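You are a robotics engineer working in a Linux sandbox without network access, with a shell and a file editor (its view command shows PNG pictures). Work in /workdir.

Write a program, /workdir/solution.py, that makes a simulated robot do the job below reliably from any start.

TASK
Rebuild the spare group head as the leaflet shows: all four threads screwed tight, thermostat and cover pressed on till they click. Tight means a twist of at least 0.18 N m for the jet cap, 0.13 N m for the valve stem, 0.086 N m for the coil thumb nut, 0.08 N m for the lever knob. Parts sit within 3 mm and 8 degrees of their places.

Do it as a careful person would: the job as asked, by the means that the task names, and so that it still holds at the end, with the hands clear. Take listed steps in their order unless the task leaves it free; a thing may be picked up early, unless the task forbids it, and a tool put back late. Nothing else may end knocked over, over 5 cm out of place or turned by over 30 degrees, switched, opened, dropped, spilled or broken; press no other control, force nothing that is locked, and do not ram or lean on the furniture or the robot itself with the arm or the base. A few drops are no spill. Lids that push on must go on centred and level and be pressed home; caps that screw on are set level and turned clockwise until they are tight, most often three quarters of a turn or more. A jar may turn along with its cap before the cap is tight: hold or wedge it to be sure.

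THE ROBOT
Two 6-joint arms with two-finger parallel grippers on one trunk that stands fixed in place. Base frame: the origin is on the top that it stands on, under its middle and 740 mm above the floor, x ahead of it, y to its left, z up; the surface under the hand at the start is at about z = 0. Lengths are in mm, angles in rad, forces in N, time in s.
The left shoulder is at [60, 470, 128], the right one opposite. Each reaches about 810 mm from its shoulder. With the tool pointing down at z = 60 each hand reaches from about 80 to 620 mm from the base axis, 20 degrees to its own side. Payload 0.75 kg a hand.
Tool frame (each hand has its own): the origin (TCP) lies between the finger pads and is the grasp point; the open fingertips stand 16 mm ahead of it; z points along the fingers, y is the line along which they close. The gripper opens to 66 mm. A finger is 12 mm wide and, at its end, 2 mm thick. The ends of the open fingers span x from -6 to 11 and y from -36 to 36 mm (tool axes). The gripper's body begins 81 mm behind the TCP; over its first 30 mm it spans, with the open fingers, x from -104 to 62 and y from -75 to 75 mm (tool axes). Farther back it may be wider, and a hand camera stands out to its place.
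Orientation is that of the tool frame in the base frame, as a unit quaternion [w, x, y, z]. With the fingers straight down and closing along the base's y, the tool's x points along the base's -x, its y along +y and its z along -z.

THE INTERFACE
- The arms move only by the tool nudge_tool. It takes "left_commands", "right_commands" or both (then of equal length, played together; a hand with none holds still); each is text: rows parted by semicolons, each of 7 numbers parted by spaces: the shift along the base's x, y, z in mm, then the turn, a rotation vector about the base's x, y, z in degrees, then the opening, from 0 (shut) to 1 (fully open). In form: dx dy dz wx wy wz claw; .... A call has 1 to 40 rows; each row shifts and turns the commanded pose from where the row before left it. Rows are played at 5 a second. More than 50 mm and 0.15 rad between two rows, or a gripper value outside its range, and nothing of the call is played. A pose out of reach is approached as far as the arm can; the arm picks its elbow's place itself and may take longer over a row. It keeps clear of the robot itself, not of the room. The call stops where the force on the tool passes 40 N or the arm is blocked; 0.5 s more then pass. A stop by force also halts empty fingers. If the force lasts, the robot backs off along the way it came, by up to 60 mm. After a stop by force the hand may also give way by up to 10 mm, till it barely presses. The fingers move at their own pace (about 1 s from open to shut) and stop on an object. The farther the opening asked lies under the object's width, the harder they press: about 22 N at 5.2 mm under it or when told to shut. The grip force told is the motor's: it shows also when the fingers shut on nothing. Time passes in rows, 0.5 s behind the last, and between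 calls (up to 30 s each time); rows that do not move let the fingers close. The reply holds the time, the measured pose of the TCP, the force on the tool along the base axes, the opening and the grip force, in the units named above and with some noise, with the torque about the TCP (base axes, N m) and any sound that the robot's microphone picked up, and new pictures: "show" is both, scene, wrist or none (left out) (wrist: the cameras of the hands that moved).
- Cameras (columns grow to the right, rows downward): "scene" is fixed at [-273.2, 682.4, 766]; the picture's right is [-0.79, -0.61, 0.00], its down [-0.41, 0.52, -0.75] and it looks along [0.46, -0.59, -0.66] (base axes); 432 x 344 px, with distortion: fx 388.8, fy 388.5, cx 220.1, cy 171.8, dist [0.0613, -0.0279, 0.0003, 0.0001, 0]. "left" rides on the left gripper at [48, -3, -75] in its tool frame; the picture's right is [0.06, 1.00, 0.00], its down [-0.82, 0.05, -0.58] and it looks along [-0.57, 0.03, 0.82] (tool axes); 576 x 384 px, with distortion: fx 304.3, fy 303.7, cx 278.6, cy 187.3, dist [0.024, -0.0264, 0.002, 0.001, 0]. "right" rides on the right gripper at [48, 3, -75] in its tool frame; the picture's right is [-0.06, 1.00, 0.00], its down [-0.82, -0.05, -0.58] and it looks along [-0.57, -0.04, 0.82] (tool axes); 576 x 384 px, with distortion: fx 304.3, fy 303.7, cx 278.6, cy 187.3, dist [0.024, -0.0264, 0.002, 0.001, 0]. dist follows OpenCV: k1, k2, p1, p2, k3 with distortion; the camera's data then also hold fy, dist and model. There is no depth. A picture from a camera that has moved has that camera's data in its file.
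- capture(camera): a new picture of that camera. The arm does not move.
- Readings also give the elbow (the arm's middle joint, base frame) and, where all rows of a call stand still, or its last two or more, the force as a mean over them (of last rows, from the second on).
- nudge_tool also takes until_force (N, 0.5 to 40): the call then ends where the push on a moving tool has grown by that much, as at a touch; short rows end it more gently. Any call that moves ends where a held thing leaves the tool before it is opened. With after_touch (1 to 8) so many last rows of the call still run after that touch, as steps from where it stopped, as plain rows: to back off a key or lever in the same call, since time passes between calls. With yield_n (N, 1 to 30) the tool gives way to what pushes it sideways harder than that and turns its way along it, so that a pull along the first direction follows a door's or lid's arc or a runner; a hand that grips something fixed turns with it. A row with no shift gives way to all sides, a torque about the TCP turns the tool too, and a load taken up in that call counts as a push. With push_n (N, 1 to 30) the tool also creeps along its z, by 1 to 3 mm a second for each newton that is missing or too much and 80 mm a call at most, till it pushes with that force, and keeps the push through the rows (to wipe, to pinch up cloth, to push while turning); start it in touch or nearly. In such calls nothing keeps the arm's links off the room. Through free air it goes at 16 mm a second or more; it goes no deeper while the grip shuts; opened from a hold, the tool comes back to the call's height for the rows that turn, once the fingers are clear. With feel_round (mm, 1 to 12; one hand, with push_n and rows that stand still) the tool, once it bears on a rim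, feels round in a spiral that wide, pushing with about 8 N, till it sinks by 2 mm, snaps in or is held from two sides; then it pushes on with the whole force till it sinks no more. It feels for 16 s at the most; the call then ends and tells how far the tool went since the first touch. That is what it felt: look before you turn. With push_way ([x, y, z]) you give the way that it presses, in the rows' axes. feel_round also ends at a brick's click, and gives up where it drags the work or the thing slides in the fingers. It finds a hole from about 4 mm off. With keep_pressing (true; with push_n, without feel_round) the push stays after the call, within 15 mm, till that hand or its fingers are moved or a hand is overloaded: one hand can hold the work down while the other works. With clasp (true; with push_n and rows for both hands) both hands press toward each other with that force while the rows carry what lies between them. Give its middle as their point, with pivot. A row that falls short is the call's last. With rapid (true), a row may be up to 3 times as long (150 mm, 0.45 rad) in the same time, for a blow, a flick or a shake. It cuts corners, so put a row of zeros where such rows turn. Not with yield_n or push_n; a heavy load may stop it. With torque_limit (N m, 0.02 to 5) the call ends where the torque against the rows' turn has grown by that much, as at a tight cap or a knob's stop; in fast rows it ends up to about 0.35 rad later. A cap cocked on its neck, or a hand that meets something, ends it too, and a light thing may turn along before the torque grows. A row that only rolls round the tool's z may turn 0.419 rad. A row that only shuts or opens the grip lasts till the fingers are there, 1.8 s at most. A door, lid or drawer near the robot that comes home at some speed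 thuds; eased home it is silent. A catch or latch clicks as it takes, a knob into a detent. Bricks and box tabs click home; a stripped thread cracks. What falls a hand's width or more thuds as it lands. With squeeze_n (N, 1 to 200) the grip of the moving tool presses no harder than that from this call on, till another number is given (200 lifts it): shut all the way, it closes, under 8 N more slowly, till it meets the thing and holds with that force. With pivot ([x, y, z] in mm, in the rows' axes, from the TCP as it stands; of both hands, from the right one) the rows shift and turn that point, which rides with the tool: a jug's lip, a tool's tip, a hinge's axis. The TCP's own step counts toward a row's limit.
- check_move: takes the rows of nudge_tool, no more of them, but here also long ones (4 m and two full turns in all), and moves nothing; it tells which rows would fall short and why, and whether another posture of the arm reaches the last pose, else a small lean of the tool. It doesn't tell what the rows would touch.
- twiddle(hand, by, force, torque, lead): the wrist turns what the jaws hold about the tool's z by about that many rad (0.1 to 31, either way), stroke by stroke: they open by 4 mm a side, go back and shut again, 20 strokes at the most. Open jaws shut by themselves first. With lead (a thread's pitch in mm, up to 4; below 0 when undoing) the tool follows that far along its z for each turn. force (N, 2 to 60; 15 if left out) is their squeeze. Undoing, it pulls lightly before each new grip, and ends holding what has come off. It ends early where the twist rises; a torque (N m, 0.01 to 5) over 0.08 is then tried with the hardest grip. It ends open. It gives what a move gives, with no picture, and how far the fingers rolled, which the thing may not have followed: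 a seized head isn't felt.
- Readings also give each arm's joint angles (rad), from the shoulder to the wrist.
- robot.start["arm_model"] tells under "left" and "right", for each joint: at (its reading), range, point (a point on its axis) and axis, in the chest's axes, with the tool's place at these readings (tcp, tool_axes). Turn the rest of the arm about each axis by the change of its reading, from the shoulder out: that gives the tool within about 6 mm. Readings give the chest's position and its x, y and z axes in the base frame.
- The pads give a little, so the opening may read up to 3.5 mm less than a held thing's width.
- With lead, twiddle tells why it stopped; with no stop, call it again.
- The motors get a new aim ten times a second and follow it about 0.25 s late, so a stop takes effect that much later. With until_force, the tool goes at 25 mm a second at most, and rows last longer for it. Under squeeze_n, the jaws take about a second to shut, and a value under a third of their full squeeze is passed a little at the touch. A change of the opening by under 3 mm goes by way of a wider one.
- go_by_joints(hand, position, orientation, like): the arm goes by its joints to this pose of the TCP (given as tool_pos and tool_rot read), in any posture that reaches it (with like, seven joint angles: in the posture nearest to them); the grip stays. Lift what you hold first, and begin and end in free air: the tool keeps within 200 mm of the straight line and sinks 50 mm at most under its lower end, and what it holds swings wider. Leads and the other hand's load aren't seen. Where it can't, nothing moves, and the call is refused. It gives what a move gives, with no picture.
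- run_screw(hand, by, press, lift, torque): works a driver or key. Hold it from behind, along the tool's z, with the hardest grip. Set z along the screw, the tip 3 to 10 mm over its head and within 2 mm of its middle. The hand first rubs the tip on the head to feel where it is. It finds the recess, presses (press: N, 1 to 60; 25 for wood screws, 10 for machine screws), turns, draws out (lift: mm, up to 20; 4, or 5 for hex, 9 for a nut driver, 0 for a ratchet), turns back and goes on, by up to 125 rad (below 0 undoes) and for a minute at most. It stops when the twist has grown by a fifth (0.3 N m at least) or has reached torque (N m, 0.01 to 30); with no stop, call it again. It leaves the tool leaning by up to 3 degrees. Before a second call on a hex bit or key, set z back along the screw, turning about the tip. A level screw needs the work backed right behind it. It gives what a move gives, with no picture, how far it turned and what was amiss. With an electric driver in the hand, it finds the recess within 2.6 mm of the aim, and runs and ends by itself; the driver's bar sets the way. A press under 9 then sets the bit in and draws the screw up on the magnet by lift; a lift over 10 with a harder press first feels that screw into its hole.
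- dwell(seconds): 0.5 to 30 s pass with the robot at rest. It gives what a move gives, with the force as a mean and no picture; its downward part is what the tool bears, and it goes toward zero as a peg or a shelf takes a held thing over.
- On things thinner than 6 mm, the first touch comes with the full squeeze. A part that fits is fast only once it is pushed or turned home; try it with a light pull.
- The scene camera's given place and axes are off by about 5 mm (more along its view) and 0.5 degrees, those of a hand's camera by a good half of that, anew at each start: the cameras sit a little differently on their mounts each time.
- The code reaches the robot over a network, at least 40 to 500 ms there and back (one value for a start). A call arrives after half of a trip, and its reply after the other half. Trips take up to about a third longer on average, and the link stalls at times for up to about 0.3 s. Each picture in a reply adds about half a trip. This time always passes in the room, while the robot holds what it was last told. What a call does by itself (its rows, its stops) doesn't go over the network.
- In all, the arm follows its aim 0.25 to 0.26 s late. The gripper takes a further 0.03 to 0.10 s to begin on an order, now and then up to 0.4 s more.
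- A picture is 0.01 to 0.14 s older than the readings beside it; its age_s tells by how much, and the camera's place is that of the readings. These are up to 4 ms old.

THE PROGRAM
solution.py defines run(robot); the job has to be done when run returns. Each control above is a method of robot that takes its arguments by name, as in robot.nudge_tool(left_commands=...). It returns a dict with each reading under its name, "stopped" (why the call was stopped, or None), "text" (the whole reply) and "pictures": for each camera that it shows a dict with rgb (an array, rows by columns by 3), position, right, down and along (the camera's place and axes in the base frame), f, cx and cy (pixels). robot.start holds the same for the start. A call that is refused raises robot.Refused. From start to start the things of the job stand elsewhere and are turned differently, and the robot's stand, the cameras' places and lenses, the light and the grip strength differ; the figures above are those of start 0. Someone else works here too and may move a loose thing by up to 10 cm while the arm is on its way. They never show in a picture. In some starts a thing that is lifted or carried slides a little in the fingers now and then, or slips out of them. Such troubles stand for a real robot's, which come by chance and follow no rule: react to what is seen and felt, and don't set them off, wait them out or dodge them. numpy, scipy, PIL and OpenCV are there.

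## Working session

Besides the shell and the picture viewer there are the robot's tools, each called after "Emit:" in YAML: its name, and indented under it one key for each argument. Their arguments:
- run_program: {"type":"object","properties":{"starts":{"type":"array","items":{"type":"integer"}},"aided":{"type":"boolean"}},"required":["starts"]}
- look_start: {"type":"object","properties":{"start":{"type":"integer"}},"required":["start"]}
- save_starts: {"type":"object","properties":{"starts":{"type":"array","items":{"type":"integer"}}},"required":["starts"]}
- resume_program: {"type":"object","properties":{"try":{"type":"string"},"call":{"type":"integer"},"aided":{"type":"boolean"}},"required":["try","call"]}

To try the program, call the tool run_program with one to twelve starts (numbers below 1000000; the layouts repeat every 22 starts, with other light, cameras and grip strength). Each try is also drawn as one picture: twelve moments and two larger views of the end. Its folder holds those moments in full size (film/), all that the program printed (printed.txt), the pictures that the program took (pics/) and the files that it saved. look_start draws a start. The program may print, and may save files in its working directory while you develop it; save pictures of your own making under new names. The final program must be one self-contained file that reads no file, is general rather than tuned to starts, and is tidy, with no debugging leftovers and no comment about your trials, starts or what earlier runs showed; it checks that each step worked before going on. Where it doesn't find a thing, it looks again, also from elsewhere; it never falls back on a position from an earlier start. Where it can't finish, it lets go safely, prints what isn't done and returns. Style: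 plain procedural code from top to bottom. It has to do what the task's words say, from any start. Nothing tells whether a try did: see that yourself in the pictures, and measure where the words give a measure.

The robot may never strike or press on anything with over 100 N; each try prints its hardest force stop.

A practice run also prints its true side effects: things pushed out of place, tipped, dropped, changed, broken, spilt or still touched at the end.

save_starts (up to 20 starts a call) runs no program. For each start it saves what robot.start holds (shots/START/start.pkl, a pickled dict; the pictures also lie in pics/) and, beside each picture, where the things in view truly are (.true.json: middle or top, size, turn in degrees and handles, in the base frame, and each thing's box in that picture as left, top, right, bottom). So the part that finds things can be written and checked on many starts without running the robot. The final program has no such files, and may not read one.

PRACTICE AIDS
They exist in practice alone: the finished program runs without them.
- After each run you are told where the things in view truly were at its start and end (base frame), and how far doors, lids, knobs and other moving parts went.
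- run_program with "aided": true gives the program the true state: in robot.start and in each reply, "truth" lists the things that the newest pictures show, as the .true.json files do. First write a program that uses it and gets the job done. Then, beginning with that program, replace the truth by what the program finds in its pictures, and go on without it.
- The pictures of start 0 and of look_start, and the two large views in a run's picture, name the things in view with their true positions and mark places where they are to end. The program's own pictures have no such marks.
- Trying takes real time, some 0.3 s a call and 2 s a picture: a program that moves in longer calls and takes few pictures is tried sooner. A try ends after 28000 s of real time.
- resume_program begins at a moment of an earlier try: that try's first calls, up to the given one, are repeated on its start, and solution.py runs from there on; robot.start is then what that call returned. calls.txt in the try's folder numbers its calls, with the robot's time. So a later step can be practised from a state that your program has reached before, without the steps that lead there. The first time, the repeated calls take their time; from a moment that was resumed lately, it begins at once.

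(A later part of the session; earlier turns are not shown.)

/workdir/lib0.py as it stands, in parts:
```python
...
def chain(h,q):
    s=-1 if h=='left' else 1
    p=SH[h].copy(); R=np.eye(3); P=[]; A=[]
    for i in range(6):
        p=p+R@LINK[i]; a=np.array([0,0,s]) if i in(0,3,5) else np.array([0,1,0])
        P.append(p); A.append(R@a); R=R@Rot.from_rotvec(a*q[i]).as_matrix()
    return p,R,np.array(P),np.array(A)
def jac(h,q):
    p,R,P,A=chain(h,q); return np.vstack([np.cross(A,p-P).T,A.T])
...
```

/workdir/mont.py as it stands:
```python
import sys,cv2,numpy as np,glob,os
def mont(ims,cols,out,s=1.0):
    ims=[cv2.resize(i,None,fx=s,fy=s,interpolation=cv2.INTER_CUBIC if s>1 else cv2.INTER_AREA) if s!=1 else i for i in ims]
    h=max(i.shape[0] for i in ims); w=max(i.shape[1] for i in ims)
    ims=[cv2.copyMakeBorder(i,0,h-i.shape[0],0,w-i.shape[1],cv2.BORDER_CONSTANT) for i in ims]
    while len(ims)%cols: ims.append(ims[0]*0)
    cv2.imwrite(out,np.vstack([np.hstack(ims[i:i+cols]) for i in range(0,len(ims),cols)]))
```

```bash
cd /workdir
tail -n +58 solution.py; ls runs/007_start3; OPENBLAS_NUM_THREADS=1 python3 -c "
import json,numpy as np
for s in range(20):
    t=[x for x in json.load(open('shots/%d/pics/000_scene.true.json'%s))['things'] if 'head' in x['name']][0]
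    a=np.radians(t['yaw']); p=np.array(t['centre'][:2])+82*np.array([np.cos(a),np.sin(a)]); print(s,t['centre'][:2],t['yaw'],p.round(),round(np.hypot(*(p-[60,470]))),end=' | ')
"
```

```text
def run(robot):
    init(robot)
    L=[]
    for h,places in (('left',[[60,330,130],[200,230,130],[150,130,160],[150,20,160]]),('right',[[220,-250,190],[150,-40,190]])):
        for pl in places:
            az=np.degrees(np.arctan2(pl[1]-SH[h][1],pl[0]-60)); R=Rv([0,0,az])@DOWN
            def rec(r,tag): L.append((h,tuple(pl),tag,ik(h,S[h]['p'],S[h]['R'],qread(r,h)),qread(r,h),{k:v for k,v in r.items() if k not in('text','pictures')}))
            go(h,np.array(pl)+[0,0,60],R)
            p=np.array(pl,float)+[0,0,30]
            rec(go(h,p),'a')
            for dz in [-6,-6,-3,-3,-2,-2,-1,-1,-1,-1,-1,-1,0,0,0]+[3]*8+[6,6,0,0]+[-3]*8:
                p[2]+=dz; rec(go(h,p),'z')
            go(h,p+[0,0,60])
        go(h,[250,SH[h][1]*.7,230])
    pickle.dump(L,open('L.pkl','wb'))
L.pkl
calls.txt
film
film.png
log.txt
pics
printed.txt
solution.py
0 [143.0, 5.0] -90.0 [143. -77.] 553 | 1 [147.0, 15.0] -81.0 [160. -66.] 545 | 2 [175.0, 12.0] -85.0 [182. -70.] 553 | 3 [155.0, 22.0] -88.0 [158. -60.] 539 | 4 [160.0, -15.0] -88.0 [163. -97.] 576 | 5 [167.0, -7.0] -101.0 [151. -87.] 565 | 6 [137.0, 42.0] -94.0 [131. -40.] 515 | 7 [173.0, 14.0] -85.0 [180. -68.] 551 | 8 [169.0, -17.0] -92.0 [166. -99.] 579 | 9 [170.0, 7.0] -63.0 [207. -66.] 556 | 10 [153.0, -15.0] -91.0 [152. -97.] 574 | 11 [149.0, 33.0] -100.0 [135. -48.] 523 | 12 [165.0, 27.0] -102.0 [148. -53.] 531 | 13 [157.0, -18.0] -96.0 [ 148. -100.] 576 | 14 [167.0, -13.0] -82.0 [178. -94.] 576 | 15 [165.0, 11.0] -84.0 [174. -71.] 552 | 16 [169.0, 29.0] -85.0 [176. -53.] 535 | 17 [161.0, 31.0] -89.0 [162. -51.] 531 | 18 [166.0, 16.0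] -97.0 [156. -65.] 544 | 19 [165.0, 8.0] -97.0 [155. -73.] 552 | 
```

```bash
cd /workdir && OPENBLAS_NUM_THREADS=1 python3 -c "
from lib0 import *
np.set_printoptions(suppress=True,linewidth=170,precision=1)
for s in (3,4):
    L=pickle.load(open('runs/007_start%d/L.pkl'%s,'rb'))
    for k in range(0,len(L),36):
        B=L[k:k+36]; lag=np.array([b[4]-b[3] for b in B])*1e3; q=np.array([b[4] for b in B]); h=B[0][0]
        p,R,P,A=chain(h,q[10]); r=[np.hypot(*(x[:2]-P[0,:2])) for x in (P[2],P[4],p)]
        dn=lag[4:12].mean(0); up=lag[20:25].mean(0); dn2=lag[-3:].mean(0)
        print(s,h,B[0][1],'r',np.array(r),'down',dn[[1,2,4]],'up',up[[1,2,4]],'down2',dn2[[1,2,4]],'dq/10mm',(np.linalg.solve(jac(h,q[10]),[0,0,-10,0,0,0])*1e3)[[1,2,4]],'first',lag[0][[0,1,2,3,4,5]])
B=L[3*36:4*36]
for b in B: print((b[4]-B[12][4])[[1,2,4]]*1e3,(b[4]-b[3])*1e3)
"
```

```text
3 left (60, 330, 130) r [160.2 135.8 138.9] down [-20.8  -8.2  13.8] up [-8.3 13.  -0.7] down2 [-13.1  -9.   13.1] dq/10mm [  7.1  30.5 -37.6] first [ 16.1 -11.3  -9.4   1.4   2.6  17.8]
3 left (200, 230, 130) r [  9.6 274.9 276.5] down [-14.9  -0.6   6.2] up [ 5.  19.7 -5.8] down2 [-11.8  -0.7   5.9] dq/10mm [ 11.1  24.5 -35.5] first [  3.1 -16.4  -6.1   2.1  12.4   2.2]
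3 left (150, 130, 160) r [ 55.8 349.6 351.1] down [-10.5  -2.7   5.3] up [ 3.5 15.6 -4.5] down2 [-1.4 -2.4  4.9] dq/10mm [  6.6  26.2 -32.8] first [ -1.2 -10.4  -7.4   1.9  10.2   1.5]
3 left (150, 20, 160) r [157.5 456.6 458.3] down [-10.3   9.   -7. ] up [ -0.4  24.7 -16.2] down2 [ 0.5  5.1 -4.7] dq/10mm [  2.9  29.  -31.9] first [  1.7  -9.4  20.7   0.3 -19.3   4.6]
3 right (220, -250, 190) r [ 29.7 268.4 271.3] down [-13.9  -4.7   4. ] up [-6.1 10.4 -4. ] down2 [-8.1 -9.2  8.4] dq/10mm [  3.8  30.2 -33.9] first [ -5.6 -11.9  -3.2  -1.5  -0.8  -8.5]
3 right (150, -40, 190) r [142.8 442.6 440.2] down [12.9 -0.6 -0.9] up [ 9.7 13.5 -8.7] down2 [ 9.4  2.7 -3.9] dq/10mm [  1.3  31.5 -32.7] first [-3.6 12.4 -6.2  2.1  2.   0.5]
4 left (60, 330, 130) r [158.9 136.9 139.5] down [-16.6 -11.5  15.4] up [-3.9  6.4  3.5] down2 [ -8.3 -10.7  14.1] dq/10mm [  7.2  30.5 -37.7] first [  1.5  -6.3 -15.6   6.8  23.8   3.4]
4 left (200, 230, 130) r [  8.9 275.7 277.8] down [-14.6  -2.2   7.6] up [ 9.1 13.9 -2.7] down2 [-4.9 -2.1  6.7] dq/10mm [ 11.   24.5 -35.5] first [  3.1 -20.7  -0.6   4.1   9.3   2. ]
4 left (150, 130, 160) r [ 57.  350.7 351.1] down [-6.5 -7.  11.2] up [ 8.6 12.9 -0.2] down2 [ 3.1 -5.7  9.7] dq/10mm [  6.6  26.1 -32.8] first [ -0.1 -11.3  -5.7   4.8  13.7   1.8]
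4 left (150, 20, 160) r [159.  458.1 458.1] down [-3.4 -2.2  4.1] up [ 2.1 17.8 -8.5] down2 [ 2.7 -1.9  2.5] dq/10mm [  2.9  29.  -31.9] first [-4.4 -1.4  5.9  8.8  0.1  1.5]
4 right (220, -250, 190) r [ 29.3 268.8 271.1] down [-11.2  -7.4   7.8] up [-4.7 11.2 -3.3] down2 [-6.3 -8.8  7.2] dq/10mm [  3.8  30.2 -33.9] first [  0.7  -5.6 -13.1   0.2  10.6   4.8]
4 right (150, -40, 190) r [140.4 440.3 439.9] down [ 3.6 -1.6  0.7] up [  1.6  18.5 -11.8] down2 [ 3.3  3.3 -1.8] dq/10mm [  0.8  32.2 -33. ] first [-2.3  1.3 -5.2  0.4  3.6  3.4]
[ -2.2 -82.9  88.7] [-4.4 -1.4  5.9  8.8  0.1  1.5]
[ -2.5 -60.9  66.3] [-3.9 -1.8  8.1  8.6 -2.5  0.5]
[ -2.4 -47.2  50.5] [-4.3 -2.4  2.8  9.1  1.4  0.2]
[ -2.2 -40.9  42.6] [-3.7 -2.7 -0.2  8.8  3.3  0.5]
[ -2.1 -33.   34.4] [-3.2 -3.2 -1.4  9.   4.8  0.6]
[ -2.1 -26.1  27.4] [-3.4 -3.6 -0.5  8.9  4.2  0.5]
[ -1.9 -24.5  21.8] [-3.8 -3.8 -4.8  9.4  5.  -2. ]
[ -0.6 -21.   17.4] [-3.3 -2.9 -4.2  9.6  3.8 -1.8]
[ -0.9 -15.7  13.2] [-3.4 -3.4 -1.9  8.9  2.9 -1.8]
[ -0.6 -14.1  12.1] [-2.8 -3.4 -3.2  9.2  4.9 -1.6]
[-0.4 -7.6  7.2] [-3.2 -3.5  0.5  8.9  3.2 -1.8]
[-0.3 -7.   4.9] [-3.3 -3.7 -1.8  9.   4.1 -1.9]
[0. 0. 0.] [-2.9 -3.7  2.3  9.   2.4 -1.7]
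[-0.5  1.8 -1.7] [-3.  -4.2  4.2  9.   0.6 -1.7]
[ 0.1  1.9 -1.5] [-3.3 -3.6  4.3  9.4  0.8 -1.9]
[ 0.4  2.8 -2. ] [-3.3 -3.3  5.1  9.4  0.4 -1.9]
[ 0.6  2.7 -0.4] [-3.3 -2.2 13.6  8.8 -7.6 -2.4]
[ 1.1 -2.8  8.9] [-3.6 -0.9 16.9  9.2 -7.8 -2.6]
[  1.  -10.1  17.1] [-3.4 -0.3 18.5  9.2 -9.4 -2.4]
[  1.2 -19.2  27.5] [-3.5  0.5 18.4  9.1 -8.6 -2.4]
[  1.3 -25.   35.9] [-3.5  1.1 21.9  8.9 -9.9 -2.4]
[  1.5 -38.6  46.9] [-3.5  1.8 17.7  9.1 -8.7 -2.4]
[  1.5 -52.7  58.6] [-3.2  2.1 13.2  9.3 -6.9 -2.2]
[  1.8 -59.6  68.3] [-3.3  2.6 16.   9.2 -7.  -2.2]
[  2.3 -75.   85.4] [-3.5  3.1 20.4  9.  -9.9 -2.2]
[   2.5 -101.4  107.3] [-3.8  2.9 14.8  9.1 -8.3 -2.3]
[   2.1 -101.6  107.5] [-3.7  2.5 14.5  9.2 -8.1 -2.2]
[   2.6 -103.1  108.6] [-3.6  3.  13.   9.2 -7.  -2.2]
[   3.1 -103.7  107.5] [-3.5  3.7  2.   9.3  2.1 -2.1]
[  2.7 -94.5  96.5] [-3.4  3.5  1.   9.4  1.2 -2.1]
[  2.8 -83.9  86.6] [-3.1  3.6  1.6  9.5  1.3 -2.1]
[  2.3 -71.   75.6] [-3.1  3.   4.5  9.4  0.2 -2.1]
[  2.7 -64.4  65.9] [-3.4  3.2  1.4  9.4  0.5 -2.2]
[  2.8 -57.9  58.2] [-2.8  3.  -1.7  9.   2.6 -2. ]
[  3.1 -47.   46.8] [-2.7  3.  -0.1  9.1  1.  -2. ]
[  2.7 -41.6  39.9] [-2.8  2.  -4.   9.2  3.9 -2.1]
```

```bash
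mkdir -p /workdir/src && cd /workdir/src && cat > a_head.py <<'E'
"""Rebuilds the spare group head with two arms and their hand cameras.

Every thing is known by its shape. The outlines are fitted to the pictures, and one Kalman filter
keeps the poses of the things together with the errors of the arms' joints and camera mounts.
Lengths are in mm and angles in rad; a pose is a 4 x 4 matrix.
"""
import copy
import itertools

import cv2
import numpy as np
from numpy.linalg import inv, norm
from scipy.spatial import ConvexHull
from scipy.spatial.transform import Rotation

HANDS = ('left', 'right')
DEG = np.pi / 180
STATE = {}   # the robot, its last reply, the filter's covariance
ARMS = {}    # per hand: joint readings, offsets and commands, the opening, what it holds
BODIES = {}  # per name: shapes, parent, pose in the parent, place in the filter


# ---------------------------------------------------------------- poses

def skew(v):
    return np.array([[0, -v[2], v[1]], [v[2], 0, -v[0]], [-v[1], v[0], 0.]])


def pose(position=(0, 0, 0), turn=(0, 0, 0)):
    """The pose at a position, turned by a rotation vector."""
    result = np.eye(4)
    result[:3, :3] = cv2.Rodrigues(np.array(turn, float))[0]
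    result[:3, 3] = position
    return result


def rise(height):
    return pose((0, 0, height))


def spin(angle):
    return pose(turn=(0, 0, angle))


def difference(goal, start):
    """The shift and the rotation vector, in the outer frame, from one pose to another."""
    turn = Rotation.from_matrix(goal[:3, :3] @ start[:3, :3].T).as_rotvec()
    return np.r_[goal[:3, 3] - start[:3, 3], turn]


def between(start, goal, share):
    step = share * difference(goal, start)
    result = pose(turn=step[3:]) @ start
    result[:3, 3] = start[:3, 3] + step[:3]
    return result


def place(frame, points):
    return np.asarray(points, float) @ frame[:3, :3].T + frame[:3, 3]


def adjoint(frame):
    """Takes a small motion from a frame's own axes to the outer frame."""
    result = np.kron(np.eye(2), frame[:3, :3])
    result[:3, 3:] = skew(frame[:3, 3]) @ frame[:3, :3]
    return result


def heading(frame):
    return np.arctan2(frame[1, 0], frame[0, 0])


# ---------------------------------------------------------------- shapes

def lathe(profile, x=0., y=0.):
    """A turned shape, from (radius, height) pairs that run from the bottom outward and up."""
    return dict(profile=np.array(profile, float), centre=np.array([x, y, 0.]))


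def peg(radius, bottom, top, bevel=0., x=0., y=0.):
    rim = [(radius, top - bevel), (radius - bevel, top)] if bevel else [(radius, top)]
    return lathe([(0, bottom), (radius, bottom), *rim, (0, top)], x, y)


def tube(outer, inner, bottom, top, x=0., y=0.):
    return lathe([(inner, bottom), (outer, bottom), (outer, top), (inner, top), (inner, bottom)], x, y)


def hull(corners):
    """A convex shape with its sharp edges and the two faces beside each."""
    solid = ConvexHull(corners)
    normals = solid.equations[:, :3]
    edges = [(*np.delete(triangle, k), face, other)
             for face, triangle in enumerate(solid.simplices) for k, other in enumerate(solid.neighbors[face])
             if other > face and normals[face] @ normals[other] < .999]
    return dict(corners=solid.points, planes=solid.equations, edges=edges)


def block(*spans):
    return hull(list(itertools.product(*spans)))


def outline(shape, eye, step):
    """Points on the edges that a shape shows to an eye: rows of point, tangent and weight."""
    rows = [np.zeros((0, 7))]

    def line(start, end, weight):
        length = norm(end - start)
        count = min(60, int(length / step) + 1)
        share = (np.arange(count)[:, None] + .5) / count
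        rows.append(np.c_[start + share * (end - start), np.tile([*(end - start) / length, weight], (count, 1))])

    if 'lines' in shape:
        for start, end in shape['lines']:
            line(start, end, 1)
    elif 'planes' in shape:
        front = shape['planes'] @ [*eye, 1] > 0
        for i, j, a, b in shape['edges']:
            if front[a] or front[b]:
                line(shape['corners'][i], shape['corners'][j], .4 if front[a] and front[b] else 1)
    else:
        profile, centre = shape['profile'], shape['centre']
        x, y, z = eye - centre
        reach, bearing = np.hypot(x, y), np.arctan2(y, x)
        run = np.diff(profile, axis=0)
        normal = np.c_[run[:, 1], -run[:, 0]] / norm(run, axis=1)[:, None]
        level = normal[:, 1] * z - (normal * profile[:-1]).sum(1)
        for i in range(1, len(run)):
            radius, height = profile[i]
            angle = np.linspace(0, 2 * np.pi, int(np.clip(2 * np.pi * radius / step, 8, 150)), endpoint=False)
            a, b = (normal[k, 0] * reach * np.cos(angle - bearing) + level[k] > 0 for k in (i - 1, i))
            convex, sharp = run[i] @ normal[i - 1] < 0, normal[i] @ normal[i - 1] < .5
            weight = np.where(a & b, .4 * sharp, 1. * (a ^ b) * convex)
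            cos, sin, zero = np.cos(angle), np.sin(angle), 0 * angle
            rows.append(np.c_[centre + np.c_[radius * cos, radius * sin, zero + height],
                              -sin, cos, zero, weight][weight > 0])
        for i in np.flatnonzero((abs(level) < abs(normal[:, 0]) * reach) & (norm(run, axis=1) > .7 * step)):
            for angle in bearing + np.array([-1, 1]) * np.arccos(-level[i] / normal[i, 0] / reach):
                line(*(centre + [r * np.cos(angle), r * np.sin(angle), h] for r, h in profile[i:i + 2]), 1)
    return np.vstack(rows)


def hides(shape, eye, points, slack=.8):
    """Which of the points a shape hides from an eye."""
    result = np.zeros(len(points), bool)
    length = norm(eye - points, axis=1)
    way = (eye - points) / length[:, None]
    if 'planes' in shape:
        rate = way @ shape['planes'][:, :3].T
        reach = -(points @ shape['planes'][:, :3].T + shape['planes'][:, 3] + .03) / (rate + 1e-12)
        enter, leave = np.where(rate < 0, reach, slack).max(1), np.where(rate >= 0, reach, np.inf).min(1)
        return enter.clip(slack) < np.minimum(leave, length)
    if 'profile' in shape:
        profile, start = shape['profile'], points - shape['centre']
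        flat, mixed = (way[:, :2] ** 2).sum(1), (start[:, :2] * way[:, :2]).sum(1)
        closest = (-mixed / (flat + 1e-12)).clip(0, length)
        near = norm(start[:, :2] + closest[:, None] * way[:, :2], axis=1) < profile[:, 0].max() + .1
        start, way, length = start[near], way[near], length[near, None]
        (r0, z0), (dr, dz) = profile[:-1].T, np.diff(profile, axis=0).T
        u, v = r0 * dz + dr * (start[:, 2:] - z0), dr * way[:, 2:]
        a = dz ** 2 * flat[near, None] - v * v + 1e-12
        b = dz ** 2 * mixed[near, None] - u * v
        square = np.where(dz == 0, 0, b * b - a * (dz ** 2 * (start[:, :2] ** 2).sum(1)[:, None] - u * u))
        for sign in (-1, 1):
            t = (sign * np.sqrt(square.clip(0)) - b) / a
            r = np.hypot(start[:, :1] + t * way[:, :1], start[:, 1:2] + t * way[:, 1:2]) - r0
            share = (r * dr + (start[:, 2:] + t * way[:, 2:] - z0) * dz) / (dr * dr + dz * dz)
            result[near] |= ((square >= 0) & (t > slack) & (t < length) & (abs(share - .5) <= .5)
                             & (abs(r - share * dr) < .05)).any(1)
    return result


E
cat > b_things.py <<'E'
# ---------------------------------------------------------------- the things of the job

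# The head's frame: origin on the table under the middle of the brass disc, x toward the lever.
JET, VALVE, LEVER = (29.2, 0), (-25.8, 0), (101.2, 0)
HEATER_1, HEATER_2, PROBE, SWITCH = (15.9, 37.9), (-15.9, 37.9), (-15.7, -38), (16, -38)
HEAD = [block((-78, 116), (-71.8, 71.8), (7.4, 7.6)),
        lathe([(0, 29.7), (58.4, 29.7), (58.4, 49.3), (54.9, 49.3), (54.9, 60.1), (53.4, 61.6), (0, 61.6)]),
        tube(7.8, 5.7, 61.6, 83.5, *HEATER_1), tube(7.8, 5.7, 61.6, 83.5, *HEATER_2),
        tube(8.7, 4.4, 61.6, 73.3, *JET), tube(8.75, 6.45, 61.6, 73.3, *VALVE),
        tube(6.35, 4, 61.6, 83.5, *PROBE), tube(10.7, 8.7, 61.6, 66.5, *SWITCH),
        lathe([(0, 45), (3.8, 45), (3.8, 86.9), (7, 86.9), (7, 88.9), (4, 88.9), (4, 98), (3, 99), (0, 99)], *LEVER)]

# The mat's frame: origin on the table under the plunger's row and column, x toward the seal side.
MAT_TOP = 8.
SEAL = [lathe([(10.7 - 2.1 * np.cos(a), 2 - 2.1 * np.sin(a)) for a in np.linspace(0, 2 * np.pi, 9) + np.pi / 8])]
HEATER = [peg(5, 0, 21), peg(6.95, 21, 37)]


def part(shapes, slot, socket, mouth, seat, width, grip, **more):
    """slot: where it lies on the mat. mouth, seat: its foot's height in the head as it meets its socket and at
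    home. width, grip: how wide it is where the fingertips take it, and how far that is above its foot."""
    return dict(shapes=shapes, slot=slot, socket=socket, mouth=mouth, seat=seat, width=width, grip=grip, **more)


PARTS = {
    'jet seal': part(SEAL, (26, -126, 15), JET, 73.3, 61.6, 25, -1),
    'valve seal': part(SEAL, (78, -126, 15), VALVE, 73.3, 61.6, 25, -1),
    'jet': part([peg(3.7, 0, 11), hull([(6 * np.cos(a), 6 * np.sin(a), z) for a in np.arange(6) * np.pi / 3
                                         for z in (11, 20.5)])], (-26, -126, 8), JET, 73.3, 62.3, 10.4, 13, flats=6),
    'strainer': part([peg(8, 0, 16, 1)], (-78, -126, 8), JET, 83, 73.3, 16, 5),
    'jet cap': part([peg(13.3, 0, 30, 1.7)], (-78, -70, 8), JET, 89.3, 68, 26.6, 16, tight=.18),
    'plunger': part([peg(5.75, 0, 25), peg(2.55, 25, 32.5)], (-26, -70, 8), VALVE, 73.3, 61.6, 11.5, 15),
    'spring': part([tube(4.8, 3.7, 0, 13.2)], (26, -70, 8), VALVE, 94.5, 86.6, 9.6, 4),
    'valve stem': part([lathe([(0, 0), (13.25, 0), (13.25, 13.6), (8.2, 13.6), (8.2, 43.6), (3.85, 43.6),
                               (3.85, 58.8), (3.1, 59.5), (0, 59.5)])], (78, -70, 8), VALVE, 100, 68, 16.4, 28,
                       tight=.13),
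    'first heater': part(HEATER, (-26, -14, 8), HEATER_1, 83.5, 62.5, 14, 24),
    'second heater': part(HEATER, (-78, -14, 8), HEATER_2, 83.5, 62.5, 14, 24),
    'thermostat': part([peg(7.85, 0, 20.3, 1.6)], (78, -14, 8), SWITCH, 66.5, 61.6, 15.8, 9, click=True),
    'probe': part([peg(3.3, 0, 21), peg(6.35, 21, 37.8)], (26, -14, 8), PROBE, 83.5, 62.5, 12.7, 24),
    'coil': part([block((-14.8, 14.8), (-14.8, 14.8), (0, 31.6)), lathe([(9.9, 31.7), (8.9, 31.7), (8.9, 31.3)])],
                 (-68, 52, 8), VALVE, 110, 79.3, 30, 20, flats=4),
    'washer': part([tube(10.45, 5, 0, 4)], (-5, 52, 15), VALVE, 125.5, 111.3, 21, -1),
    'thumb nut': part([tube(10.55, 4.6, 0, 10.5)], (55, 52, 8), VALVE, 125.5, 118, 21, 2, tight=.086),
    'jacket': part([tube(58, 56.3, 0, 80)], None, (0, 0), 61.6, 49.3, 2, 62),
    'lever knob': part([lathe([(0, 0), (10.55, 0), (10.6, 10.4), (12.65, 28.5), (11.7, 33.8), (6, 38), (0, 38)])],
                       (55, 122, 8), LEVER, 99, 91, 24, 20, tight=.08),
    'cover': part([lathe([(0, 0), (62.5, 0), (62.5, 16), (60.5, 18), (12.5, 18), (12.5, 33), (11.5, 34), (0, 34)])],
                  None, (0, 0), 129.3, 117, 25, 21, click=True),
}


def stand(radius, pin, name):
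    return lathe([(0, 8), (radius, 8), (radius, 14.9), (pin, 14.9), (pin, 18.3), (0, 18.3)], *PARTS[name]['slot'][:2])


def cup(outer, inner, top, name):
    return tube(outer, inner, MAT_TOP, top, *PARTS[name]['slot'][:2])


MAT = [block((-104, 103.7), (-161, 160.2), (7.5, 7.7)),
       stand(10.7, 8.5, 'jet seal'), stand(10.7, 8.5, 'valve seal'), stand(6.9, 2.9, 'washer'),
       cup(7.8, 5, 19, 'jet'), cup(9.65, 6.9, 14.9, 'plunger'), cup(6.9, 4, 21.5, 'probe'),
       cup(8.9, 6, 21.5, 'first heater'), cup(8.9, 6, 21.5, 'second heater')]

# ---------------------------------------------------------------- the robot

SHOULDER = dict(left=np.array([60, 470, 128.]), right=np.array([60, -470, 128.]))
LINKS = np.array([(0, 0, 0), (0, 0, 0), (59.5, 0, 300), (0, 0, 200), (0, 0, 100), (0, 0, 199.85)])
TIP = 16.                           # the fingertips' place along the tool's z
FULL_OPENING = 66.
DOWN = pose(turn=(0, np.pi, 0))     # fingers down, the camera looking along +x
FINGER = [(8.22, 1.58, TIP), (8.22, 0, TIP), (-1.67, 0, TIP), (-1.67, 1.58, TIP),
          (21.4, 30.2, -50), (21.4, 6.6, -50), (-25.8, 6.6, -50), (-25.8, 30.2, -50)]
KNUCKLE = list(itertools.product((-30, 26), (5, 50), (-80, -39)))


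def both_fingers(points, opening):
    return [(np.array(points, float) + (0, opening / 2, 0)) * (1, side, 1) for side in (-1, 1)]


def finger_solids(opening):
    padded = [np.add(corner, margin) for corner in FINGER for margin in itertools.product((-.6, .6), repeat=3)]
    return [hull(points) for piece in (padded, KNUCKLE) for points in both_fingers(piece, opening)]


def finger_edges(opening):
    return [dict(lines=[(p[0], .6 * p[0] + .4 * p[4]), (p[1], p[2]), (p[2], .5 * p[2] + .5 * p[6])])
            for p in both_fingers(FINGER, opening)]


def kinematics(hand, angles):
    """The tool's pose at these joint angles, and each joint's motion as a column (shift at the origin, turn)."""
    frame, columns = pose(SHOULDER[hand]), []
    for joint, (link, angle) in enumerate(zip(LINKS, angles)):
        axis = np.array([0, 1., 0] if joint in (1, 2, 4) else [0, 0, -1. if hand == 'left' else 1.])
        frame = frame @ pose(link, axis * angle)
        axis = frame[:3, :3] @ axis
        columns.append([*skew(frame[:3, 3]) @ axis, *axis])
    return frame, np.array(columns).T


def rates_at(columns, frame):
    """How each joint shifts and turns a frame that rides with the tool."""
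    return adjoint(pose(-frame[:3, 3])) @ columns


def joint_angles(reply, hand):
    """The six joint readings, sharpened by the reading of the tool's pose."""
    angles = np.delete(np.array(reply[hand + '_joint angles'], float), 2)
    w, x, y, z = reply[hand + '_tool_rot']
    told = pose(reply[hand + '_tool_pos'], Rotation.from_quat([x, y, z, w]).as_rotvec())
    tool, columns = kinematics(hand, angles)
    weight = 1 / np.array([.12, .12, .12, .0008, .0008, .0008])
    rates = rates_at(columns, tool) * weight[:, None]
    return angles + np.linalg.solve(rates.T @ rates + np.eye(6) / .0007 ** 2,
                                    rates.T @ (weight * difference(told, tool)))


E
cat > c_filter.py <<'E'
# ---------------------------------------------------------------- the filter

WOBBLE = np.array([.3, .3, .3, .12 * DEG, .12 * DEG, .12 * DEG])  # what fixed joint offsets leave unexplained


def spread(across, up, tilt, turn):
    """Standard deviations of a pose, the angles given in degrees."""
    return np.array([across, across, up, tilt * DEG, tilt * DEG, turn * DEG])


def add_unknowns(deviations):
    count = len(STATE['cov'])
    STATE['cov'] = np.pad(STATE['cov'], (0, 6))
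    STATE['cov'][count:, count:] = np.diag(np.square(deviations))
    return slice(count, count + 6)


def add_body(name, shapes, parent, frame, deviations):
    BODIES[name] = dict(shapes=shapes, parent=parent, pose=frame, at=add_unknowns(deviations))


def where(name):
    """A body's pose in the base frame."""
    if name is None:
        return np.eye(4)
    if name in HANDS:
        return kinematics(name, ARMS[name]['angles'] + ARMS[name]['offsets'])[0] @ BODIES[name]['pose']
    return where(BODIES[name]['parent']) @ BODIES[name]['pose']


def dependence(name):
    """How the filter's unknowns move a body in the base frame."""
    if name is None:
        return np.zeros((6, len(STATE['cov'])))
    result = dependence(BODIES[name]['parent'])
    result[:, BODIES[name]['at']] += adjoint(where(name))
    if name in HANDS:
        result[:, ARMS[name]['at']] += kinematics(name, ARMS[name]['angles'] + ARMS[name]['offsets'])[1]
    return result


def relative(name, other):
    """How the filter's unknowns move a body against another, in the first one's axes."""
    return adjoint(inv(where(name))) @ (dependence(name) - dependence(other))


def correct(change):
    for body in BODIES.values():
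        body['pose'] = body['pose'] @ pose(*change[body['at']].reshape(2, 3))
    for arm in ARMS.values():
        arm['offsets'] = arm['offsets'] + change[arm['at']]


def attach(name, parent):
    """Lets a body ride with another parent from now on."""
    mapping = np.eye(len(STATE['cov']))
    mapping[BODIES[name]['at']] = relative(name, parent)
    STATE['cov'] = mapping @ STATE['cov'] @ mapping.T
    BODIES[name].update(pose=inv(where(parent)) @ where(name), parent=parent)


def put(name, parent, frame, deviations):
    """Starts a body's estimate afresh."""
    at = BODIES[name]['at']
    STATE['cov'][at, :] = STATE['cov'][:, at] = 0
    STATE['cov'][at, at] = np.diag(np.square(deviations))
    BODIES[name].update(pose=frame, parent=parent)


def loosen(name, deviations, about=np.eye(4)):
    """Admits that a body may have moved; the deviations hold in a frame given in the body's own."""
    at, root = BODIES[name]['at'], adjoint(about) * deviations
    STATE['cov'][at, at] += root @ root.T


def measure(rows, errors, deviations):
    cov = STATE['cov']
    gain = cov @ rows.T @ inv(rows @ cov @ rows.T + np.diag(np.square(deviations)))
    STATE['cov'] = cov - gain @ rows @ cov
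    correct(gain @ errors)


def snapshot():
    return (STATE['cov'].copy(), {name: copy.copy(body) for name, body in BODIES.items()},
            {hand: arm['offsets'] for hand, arm in ARMS.items()})


def restore(saved):
    STATE['cov'] = saved[0].copy()
    for name, body in saved[1].items():
        BODIES[name].update(body)
    for hand, offsets in saved[2].items():
        ARMS[hand]['offsets'] = offsets


def take_readings(reply):
    STATE['reply'] = reply
    for hand, arm in ARMS.items():
        angles = joint_angles(reply, hand)
        kept = np.exp(-abs(angles - arm['angles']).sum() / .6)
        at = BODIES[hand]['at']
        STATE['cov'][at, :] *= kept
        STATE['cov'][:, at] *= kept
        loosen(hand, WOBBLE * np.sqrt(1 - kept ** 2))
        BODIES[hand]['pose'] = between(np.eye(4), BODIES[hand]['pose'], kept)
        arm.update(angles=angles, opening=reply[hand + '_grip_width'])


def begin(robot):
    STATE.update(robot=robot, reply=robot.start, cov=np.zeros((0, 0)), random=np.random.default_rng(0))
    BODIES.clear()
    for hand, side in zip(HANDS, (1, -1)):
        angles = joint_angles(robot.start, hand)
        ARMS[hand] = dict(angles=angles, command=angles, sag=np.zeros(6), offsets=np.zeros(6), claw=1.,
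                          at=add_unknowns(np.full(6, 2 * DEG)), opening=robot.start[hand + '_grip_width'])
        add_body(hand, [], None, np.eye(4), WOBBLE)
        right, along = np.array([.0598 * side, .99821, 0]), np.array([-.5736, .03436 * side, .81841])
        mount = pose((47.6, -2.8 * side, -75.6))
        mount[:3, :3] = np.c_[right, np.cross(along, right), along]
        add_body(hand + ' camera', [], hand, mount, spread(2, 3.5, .25, .25))


E
cat > d_vision.py <<'E'
# ---------------------------------------------------------------- seeing

DIRECTIONS = 8      # edge directions told apart in a search
OPPONENT = np.array([(.33, .5, .3), (.4, -.5, .3), (.27, 0, -.6)], np.float32)  # brightness and two colour contrasts


def make_view(hand, picture):
    image = cv2.GaussianBlur(picture['rgb'].astype(np.float32) @ OPPONENT, (0, 0), .6)
    return dict(picture, hand=hand, camera=hand + ' camera', fingers=finger_solids(ARMS[hand]['opening']), maps={},
                slopes=(cv2.Scharr(image, -1, 1, 0) / 32, cv2.Scharr(image, -1, 0, 1) / 32))


def pixels(view, points):
    """Where points in the camera's frame show in the picture."""
    depth = points[..., 2].clip(1)
    x, y = points[..., 0] / depth, points[..., 1] / depth
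    k1, k2, p1, p2 = (float(k) for k in view['dist'][:4])
    square = np.minimum(x * x + y * y, 2)
    scale = 1 + square * (k1 + k2 * square)
    return np.stack([view['f'] * (x * scale + 2 * p1 * x * y + p2 * (square + 2 * x * x)) + view['cx'],
                     view['fy'] * (y * scale + 2 * p2 * x * y + p1 * (square + 2 * y * y)) + view['cy']], -1)


def in_picture(view, spots, margin):
    return ((spots > margin) & (spots < np.array(view['rgb'].shape[1::-1]) - 1 - margin)).all(-1)


def visible_edges(view, names, spacing=3., screens=None):
    """The outline points of these bodies that the camera should see, as arrays over the points."""
    camera = where(view['camera'])
    eye, to_camera = camera[:3, 3], inv(camera)
    rows = [np.zeros((0, 9))]
    for index, name in enumerate(names):
        frame = where(name)
        step = spacing * max(90, norm(frame[:3, 3] - eye)) / view['f']
        for shape in BODIES[name]['shapes']:
            found = outline(shape, place(inv(frame), eye), step)
            rows.append(np.c_[place(frame, found[:, :3]), found[:, 3:6] @ frame[:3, :3].T, found[:, 6],
                              np.tile([index, len(rows)], (len(found), 1))])
    rows = np.vstack(rows)
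    inside = place(to_camera, rows[:, :3])
    rows = rows[(inside[:, 2] > 30) & in_picture(view, pixels(view, inside), 4)]
    for name in names if screens is None else screens:
        to_body = inv(where(name))
        for shape in view['fingers'] if name == view['hand'] and name not in names else BODIES[name]['shapes']:
            rows = rows[~hides(shape, place(to_body, eye), place(to_body, rows[:, :3]))]
    points = rows[:, :3]
    spots = pixels(view, place(to_camera, points))
    rates = np.stack([pixels(view, place(to_camera, points + step)) - spots for step in .01 * np.eye(3)], -1) / .01
    along = np.einsum('nij,nj->ni', rates, rows[:, 3:6])
    normals = np.c_[-along[:, 1], along[:, 0]] / (norm(along, axis=1)[:, None] + 1e-9)
    return dict(points=points, spots=spots, normals=normals, rates=rates, weight=rows[:, 6],
                body=rows[:, 7].astype(int), shape=rows[:, 8].astype(int))


def edges_across(view, spots, normals, reach):
    """The edges of the picture along each normal: their distances, and their strengths from 0 to 1."""
    distance = np.arange(-reach - .5, reach + .6, .5)
    path = spots[:, None] + distance[:, None] * normals[:, None]
    nx, ny = normals[:, None, :1], normals[:, None, 1:]
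    beside = np.concatenate([-ny, nx], -1)
    dx, dy = (sum(cv2.remap(slope, (path + k * beside).astype(np.float32), None, cv2.INTER_CUBIC,
                            borderMode=cv2.BORDER_REPLICATE) for k in (-1, 0, 1)) / 3 for slope in view['slopes'])
    across, along = norm(dx * nx + dy * ny, axis=2), norm(dy * nx - dx * ny, axis=2)
    before, here, after = across[:, :-2], across[:, 1:-1], across[:, 2:]
    peak = (here > before) & (here >= after)
    power = (here - 1.5 * along[:, 1:-1]).clip(0) ** 2
    return (distance[1:-1] + peak * .25 * (after - before) / np.maximum(2 * here - before - after, 1e-6),
            peak * power / (power + 9))


def edge_maps(view, blur):
    """Per direction, how strongly each pixel lies on an edge of that direction rather than in clutter."""
    maps = view['maps']
    if not maps:
        dx, dy = view['slopes']
        xx, xy, yy = (np.einsum('ijk,ijk->ij', a, b) for a, b in ((dx, dx), (dx, dy), (dy, dy)))
        across = [np.sqrt(abs(float(np.cos(a)) ** 2 * xx + float(np.sin(2 * a)) * xy + float(np.sin(a)) ** 2 * yy))
                  for a in np.arange(DIRECTIONS) * np.pi / DIRECTIONS]
        power = (np.array(across) - 2 * np.roll(across, DIRECTIONS // 2, axis=0)).clip(0) ** 2
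        strength = power / (power + 12)
        maps[0] = strength - strength.mean(0)
    if blur not in maps:
        maps[blur] = np.array([cv2.GaussianBlur(layer, (0, 0), blur) for layer in maps[0]]) * np.hypot(1, blur / 1.5)
    return maps[blur]


def screens_of(view):
    return [view['hand']] + [name for name, body in BODIES.items() if body['shapes']]


def search(view, name, members):
    """The correction under which a body's outline, and that of its members, best lies on edges of the picture.

    Poses are drawn from what the filter allows; the best are kept and varied on ever sharper edges."""
    random, rows, frame = STATE['random'], relative(name, view['camera']), where(name)
    cov = rows @ STATE['cov'] @ rows.T + 1e-12 * np.eye(6)
    seen = visible_edges(view, members, screens=screens_of(view))
    if len(seen['weight']) < 8:
        return np.zeros(len(STATE['cov']))
    picks = random.permutation(len(seen['weight']))[:250]
    points, weight = place(inv(frame), seen['points'][picks]), seen['weight'][picks]
    rates = seen['rates'][picks] @ frame[:3, :3]
    rates = np.concatenate([rates, np.cross(points[:, None], rates)], -1).reshape(-1, 6)
    sight = rates.T @ rates / len(points)
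    sizes = np.sqrt(np.linalg.eigvals(cov @ sight).real.clip(0))
    if sizes.max() < 2:
        return np.zeros(len(STATE['cov']))
    normals = seen['normals'][picks]
    direction = np.arctan2(normals[:, 1], normals[:, 0])
    to_camera = inv(where(view['camera'])) @ frame
    blurs = [blur for blur in (6, 6, 3, 3) if blur < sizes.max()] + [1.5, 1.5]
    count = int(np.clip(40 * np.prod(np.maximum(1, sizes / blurs[0])), 300, 8000))
    poses = 1.3 * random.standard_normal((count, 6)) @ np.linalg.cholesky(cov).T
    for blur in blurs:
        turns = to_camera[:3, :3] @ Rotation.from_rotvec(poses[:, 3:]).as_matrix()
        moved = (points @ turns.transpose(0, 2, 1) + place(to_camera, poses[:, :3])[:, None]).astype(np.float32)
        spots = pixels(view, moved)
        inside = in_picture(view, spots, 0)
        spots = np.where(inside[..., None], spots + .5, 0).astype(int)
        turned = direction + (poses[:, 3:] @ to_camera[2, :3])[:, None]
        layer = np.rint(turned * DIRECTIONS / np.pi).astype(int) % DIRECTIONS
        score = (edge_maps(view, blur)[layer, spots[..., 1], spots[..., 0]] * inside) @ weight / weight.sum()
        best = poses[np.argsort(.003 * ((poses @ inv(cov)) * poses).sum(1) - score)[:40]]
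        jitter = np.linalg.cholesky(inv(4 * inv(cov) + 6 * sight / blur ** 2))
        poses = np.r_[best, np.repeat(best, 10, axis=0) + random.standard_normal((400, 6)) @ jitter.T]
    return STATE['cov'] @ rows.T @ inv(cov) @ best[0]


def fit(view, names, searches=(), screens=None):
    """Updates the filter with the outlines of these bodies.

    Returns for each how well its edges were found (0 to 1) and how many points of it were in view."""
    cov, total = STATE['cov'], np.zeros(len(STATE['cov']))
    for name in searches:
        change = search(view, name, [n for n in names if name in (n, BODIES[n]['parent'])])
        correct(change)
        total += change
    for widths in ((3, 2.5, 2, 1.5), (1.5, 1.2, 1, 1)):
        seen = visible_edges(view, names, screens=screens or screens_of(view))
        if not len(seen['weight']):
            return {name: (0., 0) for name in names}
        distance, strength = edges_across(view, seen['spots'], seen['normals'], int(2.5 * widths[0] + 1))
        push = np.einsum('ni,nij->nj', seen['normals'], seen['rates'])
        push = np.c_[push, np.cross(seen['points'], push)]
        rates, camera = np.zeros((len(push), len(cov))), dependence(view['camera'])
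        for index in np.unique(seen['body']):
            own = seen['body'] == index
            rates[own] = push[own] @ (dependence(names[index]) - camera)
        shared = .015 * np.bincount(seen['shape'])[seen['shape']]   # the points of one shape err together
        change = np.zeros(len(cov))
        for width in widths:
            belief = strength * np.exp(-.5 * ((distance - (rates @ change)[:, None]) / width) ** 2)
            support = belief.sum(1)
            weight = seen['weight'] * support / (support + .25) / ((.5 * width) ** 2 + shared)
            shrink = np.eye(len(cov)) + cov @ (rates.T * weight) @ rates
            wanted = (belief * distance).sum(1) / (support + 1e-9)
            change = np.linalg.solve(shrink, cov @ (rates.T @ (weight * wanted)) - total)
        correct(change)
        total += change
        if abs(rates @ change).max() < .3:
            break
    cov = np.linalg.solve(shrink, cov)
    STATE['cov'] = (cov + cov.T) / 2
    view['seen'] = dict(seen, found=belief.max(1), spots=seen['spots'] + seen['normals'] * (rates @ change)[:, None])
    amount = np.bincount(seen['body'], seen['weight'], len(names))
    found = np.bincount(seen['body'], seen['weight'] * belief.max(1), len(names))
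    return {name: (found[i] / (amount[i] + 1e-9), amount[i]) for i, name in enumerate(names)}


def calibrate_mount(hand):
    """Finds how the camera sits on its hand from the outline of the open fingers."""
    view = make_view(hand, STATE['reply']['pictures'][hand])
    BODIES[hand]['shapes'] = finger_edges(ARMS[hand]['opening'])
    quality = fit(view, [hand], [hand], screens=[hand])[hand][0]
    BODIES[hand]['shapes'] = []
    return quality > .6


E
cd .. && cat > t1.py <<'E'
import pickle,time,sys,types
exec(''.join(open('src/'+f).read() for f in('a_head.py','b_things.py','c_filter.py','d_vision.py')))
np.set_printoptions(suppress=True,linewidth=170,precision=2)
from mont import mont
def draw(view,s=2):
    im=cv2.resize(view['rgb'][:,:,::-1],None,fx=s,fy=s,interpolation=cv2.INTER_CUBIC)
    for u,w in zip(view['seen']['spots'],view['seen']['found']):
        cv2.circle(im,(int((u[0]+.5)*s*16-8),int((u[1]+.5)*s*16-8)),12,(0,255,0) if w>.4 else (255,0,255),-1,cv2.LINE_AA,4)
    return im[::-1,::-1].copy()
if __name__=='__main__':
  for s in range(0,20,2):
    begin(types.SimpleNamespace(start=pickle.load(open('shots/%d/start.pkl'%s,'rb'))))
    for h in HANDS:
        t=time.time(); m=BODIES[h+' camera']['pose']; ok=calibrate_mount(h); at=BODIES[h+' camera']['at']
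        print(s,h,ok,difference(BODIES[h+' camera']['pose'],m)*[1,1,1,57,57,57],np.sqrt(np.diag(STATE['cov'])[at])*[1,1,1,57,57,57],round(time.time()-t,2))
E
OPENBLAS_NUM_THREADS=1 python3 t1.py
```

```text
0 left True [-0.19  0.17 -1.03 -0.17 -0.09  0.22] [0.39 0.31 0.18 0.19 0.2  0.08] 0.39
0 right True [ 4.83  1.74 -3.42  0.12  0.02  0.01] [0.41 0.33 0.19 0.19 0.21 0.08] 0.25
2 left True [ 1.22  0.6  -1.27 -0.02  0.02 -0.01] [0.38 0.31 0.17 0.19 0.2  0.07] 0.24
2 right True [ 1.64  2.11 -6.17 -0.13 -0.1   0.25] [0.4  0.33 0.19 0.19 0.2  0.07] 0.23
4 left True [-4.9  -0.12  5.   -0.01 -0.04 -0.27] [0.34 0.26 0.14 0.18 0.19 0.07] 0.24
4 right True [ 0.62  2.33 -3.1  -0.05  0.02  0.1 ] [0.39 0.31 0.18 0.19 0.2  0.07] 0.25
6 left True [-4.35 -0.48  0.76 -0.22  0.05  0.23] [0.35 0.28 0.15 0.18 0.19 0.07] 0.23
6 right True [ 2.84 -1.39 -5.    0.05 -0.    0.04] [0.4  0.33 0.18 0.19 0.2  0.08] 0.26
8 left True [ 0.24 -0.92  5.16 -0.14  0.08  0.  ] [0.36 0.28 0.15 0.18 0.2  0.07] 0.22
8 right True [ 1.76 -4.76  1.09  0.06  0.07  0.04] [0.38 0.3  0.17 0.19 0.2  0.07] 0.22
10 left True [ 3.14  0.4  -4.97  0.07  0.09 -0.24] [0.4  0.33 0.18 0.19 0.2  0.08] 0.21
10 right True [-0.71 -0.02 -0.86  0.   -0.1   0.03] [0.38 0.31 0.18 0.19 0.2  0.08] 0.22
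12 left True [ 1.17  2.8   2.31 -0.21  0.06 -0.12] [0.37 0.29 0.16 0.19 0.2  0.07] 0.28
12 right True [-0.2   0.87  1.36 -0.01 -0.    0.01] [0.37 0.29 0.16 0.19 0.2  0.07] 0.2
14 left True [-0.12 -1.96  0.92  0.07  0.14 -0.16] [0.38 0.31 0.18 0.19 0.2  0.08] 0.21
14 right True [-0.44  1.08  1.42  0.02  0.01  0.14] [0.37 0.29 0.16 0.19 0.2  0.07] 0.21
16 left True [ 2.55  3.7  -3.18 -0.18  0.06 -0.06] [0.39 0.32 0.18 0.19 0.2  0.07] 0.22
16 right True [-1.83 -1.37  2.75  0.2   0.02 -0.1 ] [0.36 0.28 0.15 0.18 0.2  0.07] 0.23
18 left True [ 4.31  1.75 -0.66 -0.24  0.08  0.03] [0.4  0.31 0.17 0.19 0.21 0.07] 0.25
18 right True [ 0.36  1.45  0.22 -0.03  0.04  0.09] [0.38 0.31 0.18 0.19 0.2  0.08] 0.23
```

```bash
cd /workdir && cat > t2.py <<'E'
from t1 import *
import t1
def setup(s):
    begin(types.SimpleNamespace(start=pickle.load(open('shots/%d/start.pkl'%s,'rb'))))
    for h in HANDS: calibrate_mount(h)
    add_body('mat',MAT,None,pose((150,250,0),(0,0,-85*DEG)),spread(20,.1,.03,6))
    for n,p in PARTS.items():
        if p['slot']: add_body(n,p['shapes'],'mat',pose(p['slot']),spread(.2,.05,.3,.5))
L=pickle.load(open('runs/004_start0/L.pkl','rb'))
setup(0); ims=[]
for i,r in enumerate(L):
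    h=list(r['pictures'])[0]; take_readings(r); t=time.time(); v=make_view(h,r['pictures'][h])
    if i==11: add_body('head',HEAD,None,pose((165,40,0),(0,0,-70*DEG)),spread(25,.1,.03,18))
    if i==19:
        add_body('jacket',PARTS['jacket']['shapes'],None,pose((200,-260,8)),spread(40,.2,.1,.1))
    if i==21: add_body('cover',PARTS['cover']['shapes'],None,pose((80,-250,8)),spread(40,.2,.1,.1))
    names=[n for n,b in BODIES.items() if b['shapes']]
    a='mat' if i<11 else 'head' if i<19 or i>22 else 'jacket' if i<21 else 'cover'
    q=fit(v,names,[a]); print(i,h,round(time.time()-t,2),a,where(a)[:3,3],round(heading(where(a))/DEG,1),ARMS[h]['offsets']/DEG,' '.join('%s %.2f'%(n[:3]+n[-2:],x) for n,(x,c) in q.items() if c>5)[:150])
    if i in(0,3,11,14,19,21): ims.append(draw(v)[130:,200:950])
mont(ims,2,'v/a.png')
E
OPENBLAS_NUM_THREADS=1 python3 t2.py
```

```text
0 left 0.64 mat [138.72 260.04   0.  ] -89.8 [-0.77  0.4  -0.27  1.54 -0.33  0.5 ] matat 0.76 firer 0.95 secer 0.85 theat 0.83 probe 0.85 coiil 0.90 waser 0.85 thuut 0.92 levob 0.97
1 left 0.45 mat [138.49 262.36  -0.  ] -89.9 [-0.7   0.13 -0.17  1.38  0.02  0.51] matat 0.73 jetal 0.89 valal 0.91 jetet 0.19 strer 0.75 jetap 0.81 pluer 0.74 sprng 0.48 valem 0.70 firer 0.79 secer 0.60 theat 0.89 probe 0.77 coiil 0
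2 left 0.31 mat [138.55 262.63   0.  ] -89.9 [-0.71  0.11 -0.14  1.37  0.05  0.46] matat 0.78 jetal 0.82 valal 0.81 jetet 0.28 strer 0.73 jetap 0.84 pluer 0.49 valem 0.90 firer 0.63 secer 0.68 probe 0.81 coiil 0.92 waser 0.60 thuut 0
3 left 0.3 mat [139.03 263.24   0.  ] -89.7 [-0.8   0.04 -0.1   1.35  0.06  0.58] matat 0.69 jetal 0.82 valal 0.81 jetet 0.35 strer 0.65 sprng 0.53 valem 0.73 firer 0.63 theat 0.74 probe 0.78 coiil 0.86 waser 0.77 thuut 0.92 levob 0
4 left 0.26 mat [139.7  263.57   0.  ] -89.6 [-1.   -0.02 -0.04  1.39  0.04  0.46] matat 0.79 jetap 0.75 pluer 0.73 sprng 0.57 valem 0.79 firer 0.84 secer 0.75 coiil 0.95 waser 0.63 levob 0.93
5 left 0.3 mat [140.59 264.25   0.  ] -89.3 [-1.21 -0.1   0.    1.37  0.05  0.56] matat 0.76 jetap 0.82 pluer 0.64 sprng 0.56 valem 0.74 firer 0.85 theat 0.81 probe 0.82 coiil 0.82 waser 0.74 thuut 0.91 levob 0.93
6 left 0.33 mat [140.2  264.34   0.01] -89.3 [-1.16 -0.1  -0.    1.43  0.07  0.6 ] matat 0.73 firer 0.89 secer 0.91 theat 0.90 probe 0.80 coiil 0.95 waser 0.56 levob 0.95
7 left 0.33 mat [140.41 264.47   0.01] -89.3 [-1.2  -0.07 -0.01  1.42  0.09  0.65] matat 0.72 jetap 0.63 firer 0.88 secer 0.65 theat 0.82 probe 0.87 waser 0.76 thuut 0.89 levob 0.93
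8 left 0.28 mat [140.28 264.67   0.01] -89.3 [-1.21 -0.04 -0.03  1.47  0.15  0.69] matat 0.90 coiil 0.84 waser 0.82 thuut 0.85
9 left 0.27 mat [140.36 264.75   0.01] -89.2 [-1.23 -0.03 -0.04  1.47  0.16  0.71] matat 0.90 coiil 0.91 waser 0.82 thuut 0.85 levob 0.91
10 left 0.24 mat [140.49 264.85   0.01] -89.2 [-1.25  0.   -0.06  1.44  0.19  0.78] matat 0.68 coiil 0.90 levob 0.81
11 left 1.22 head [153.27  25.25   0.  ] -89.3 [-1.83 -0.09 -0.01  1.48  0.2   0.73] matat 0.66 sprng 0.47 valem 0.68 theat 0.76 probe 0.70 heaad 0.68
12 left 0.36 head [151.89  25.2   -0.01] -89.3 [-1.67 -0.13  0.02  1.52  0.2   0.7 ] matat 0.76 thuut 0.49 heaad 0.68
13 left 0.4 head [151.96  25.     0.02] -89.3 [-1.7  -0.12  0.04  1.57  0.13  0.62] heaad 0.67
14 left 0.46 head [152.2   24.84   0.03] -89.3 [-1.74 -0.13  0.02  1.59  0.12  0.58] heaad 0.73
15 left 0.37 head [151.95  24.76   0.02] -89.3 [-1.71 -0.13  0.04  1.58  0.12  0.58] heaad 0.66
16 left 0.36 head [150.77  24.55   0.02] -89.4 [-1.54 -0.14  0.05  1.55  0.13  0.6 ] heaad 0.63
17 left 0.37 head [150.42  24.53   0.04] -89.5 [-1.5  -0.14  0.06  1.56  0.12  0.59] matat 0.81 valem 0.63 heaad 0.70
18 left 0.35 head [150.37  24.5    0.08] -89.5 [-1.49 -0.16  0.07  1.55  0.12  0.59] matat 0.78 theat 0.66 heaad 0.66
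19 right 0.72 jacket [ 204.89 -230.65    8.  ] 0.0 [ 1.08  0.86 -0.86  2.79  2.31  0.01] heaad 0.05 jacet 0.60
20 right 0.57 jacket [ 203.86 -234.64    8.07] -0.0 [ 0.55 -1.14  0.58  3.27  2.02 -1.04] matat 0.24 jetal 0.15 valal 0.02 sprng 0.10 valem 0.08 theat 0.17 thuut 0.01 levob 0.05 heaad 0.17 jacet 0.50
21 right 0.63 cover [  43.84 -224.8     7.95] 0.0 [ 0.33 -0.96  0.3   3.28  2.37 -1.51] heaad 0.24 jacet 0.59 cover 0.76
22 right 0.43 cover [  44.18 -225.11    7.94] 0.0 [ 0.37 -1.21  0.61  3.25  2.12 -1.39] matat 0.15 jetal 0.53 valal 0.13 jetet 0.01 strer 0.01 jetap 0.51 pluer 0.37 valem 0.14 firer 0.38 secer 0.10 probe 0.24 coiil 0.17 heaad 0.18 jacet 0
23 right 0.52 head [158.15  25.88   0.08] -88.5 [ 0.09 -1.37  0.7   3.41  2.11 -1.92] matat 0.08 jetal 0.04 valal 0.02 jetet 0.05 strer 0.02 jetap 0.16 pluer 0.09 sprng 0.05 valem 0.08 firer 0.06 secer 0.19 theat 0.11 probe 0.01 coiil 0
24 right 0.52 head [158.41  26.04   0.1 ] -88.4 [ 0.14 -1.37  0.79  3.36  2.03 -1.83] matat 0.14 jetal 0.04 valal 0.14 jetet 0.15 strer 0.24 jetap 0.07 pluer 0.10 valem 0.11 firer 0.12 secer 0.04 theat 0.08 probe 0.02 coiil 0.24 waser 0
25 right 0.52 head [158.48  26.14   0.08] -88.4 [ 0.22 -1.49  0.95  3.23  1.95 -1.69] matat 0.18 jetal 0.08 valal 0.04 jetet 0.24 strer 0.19 jetap 0.52 pluer 0.37 valem 0.14 firer 0.20 secer 0.13 theat 0.01 probe 0.03 coiil 0.18 waser 0
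```

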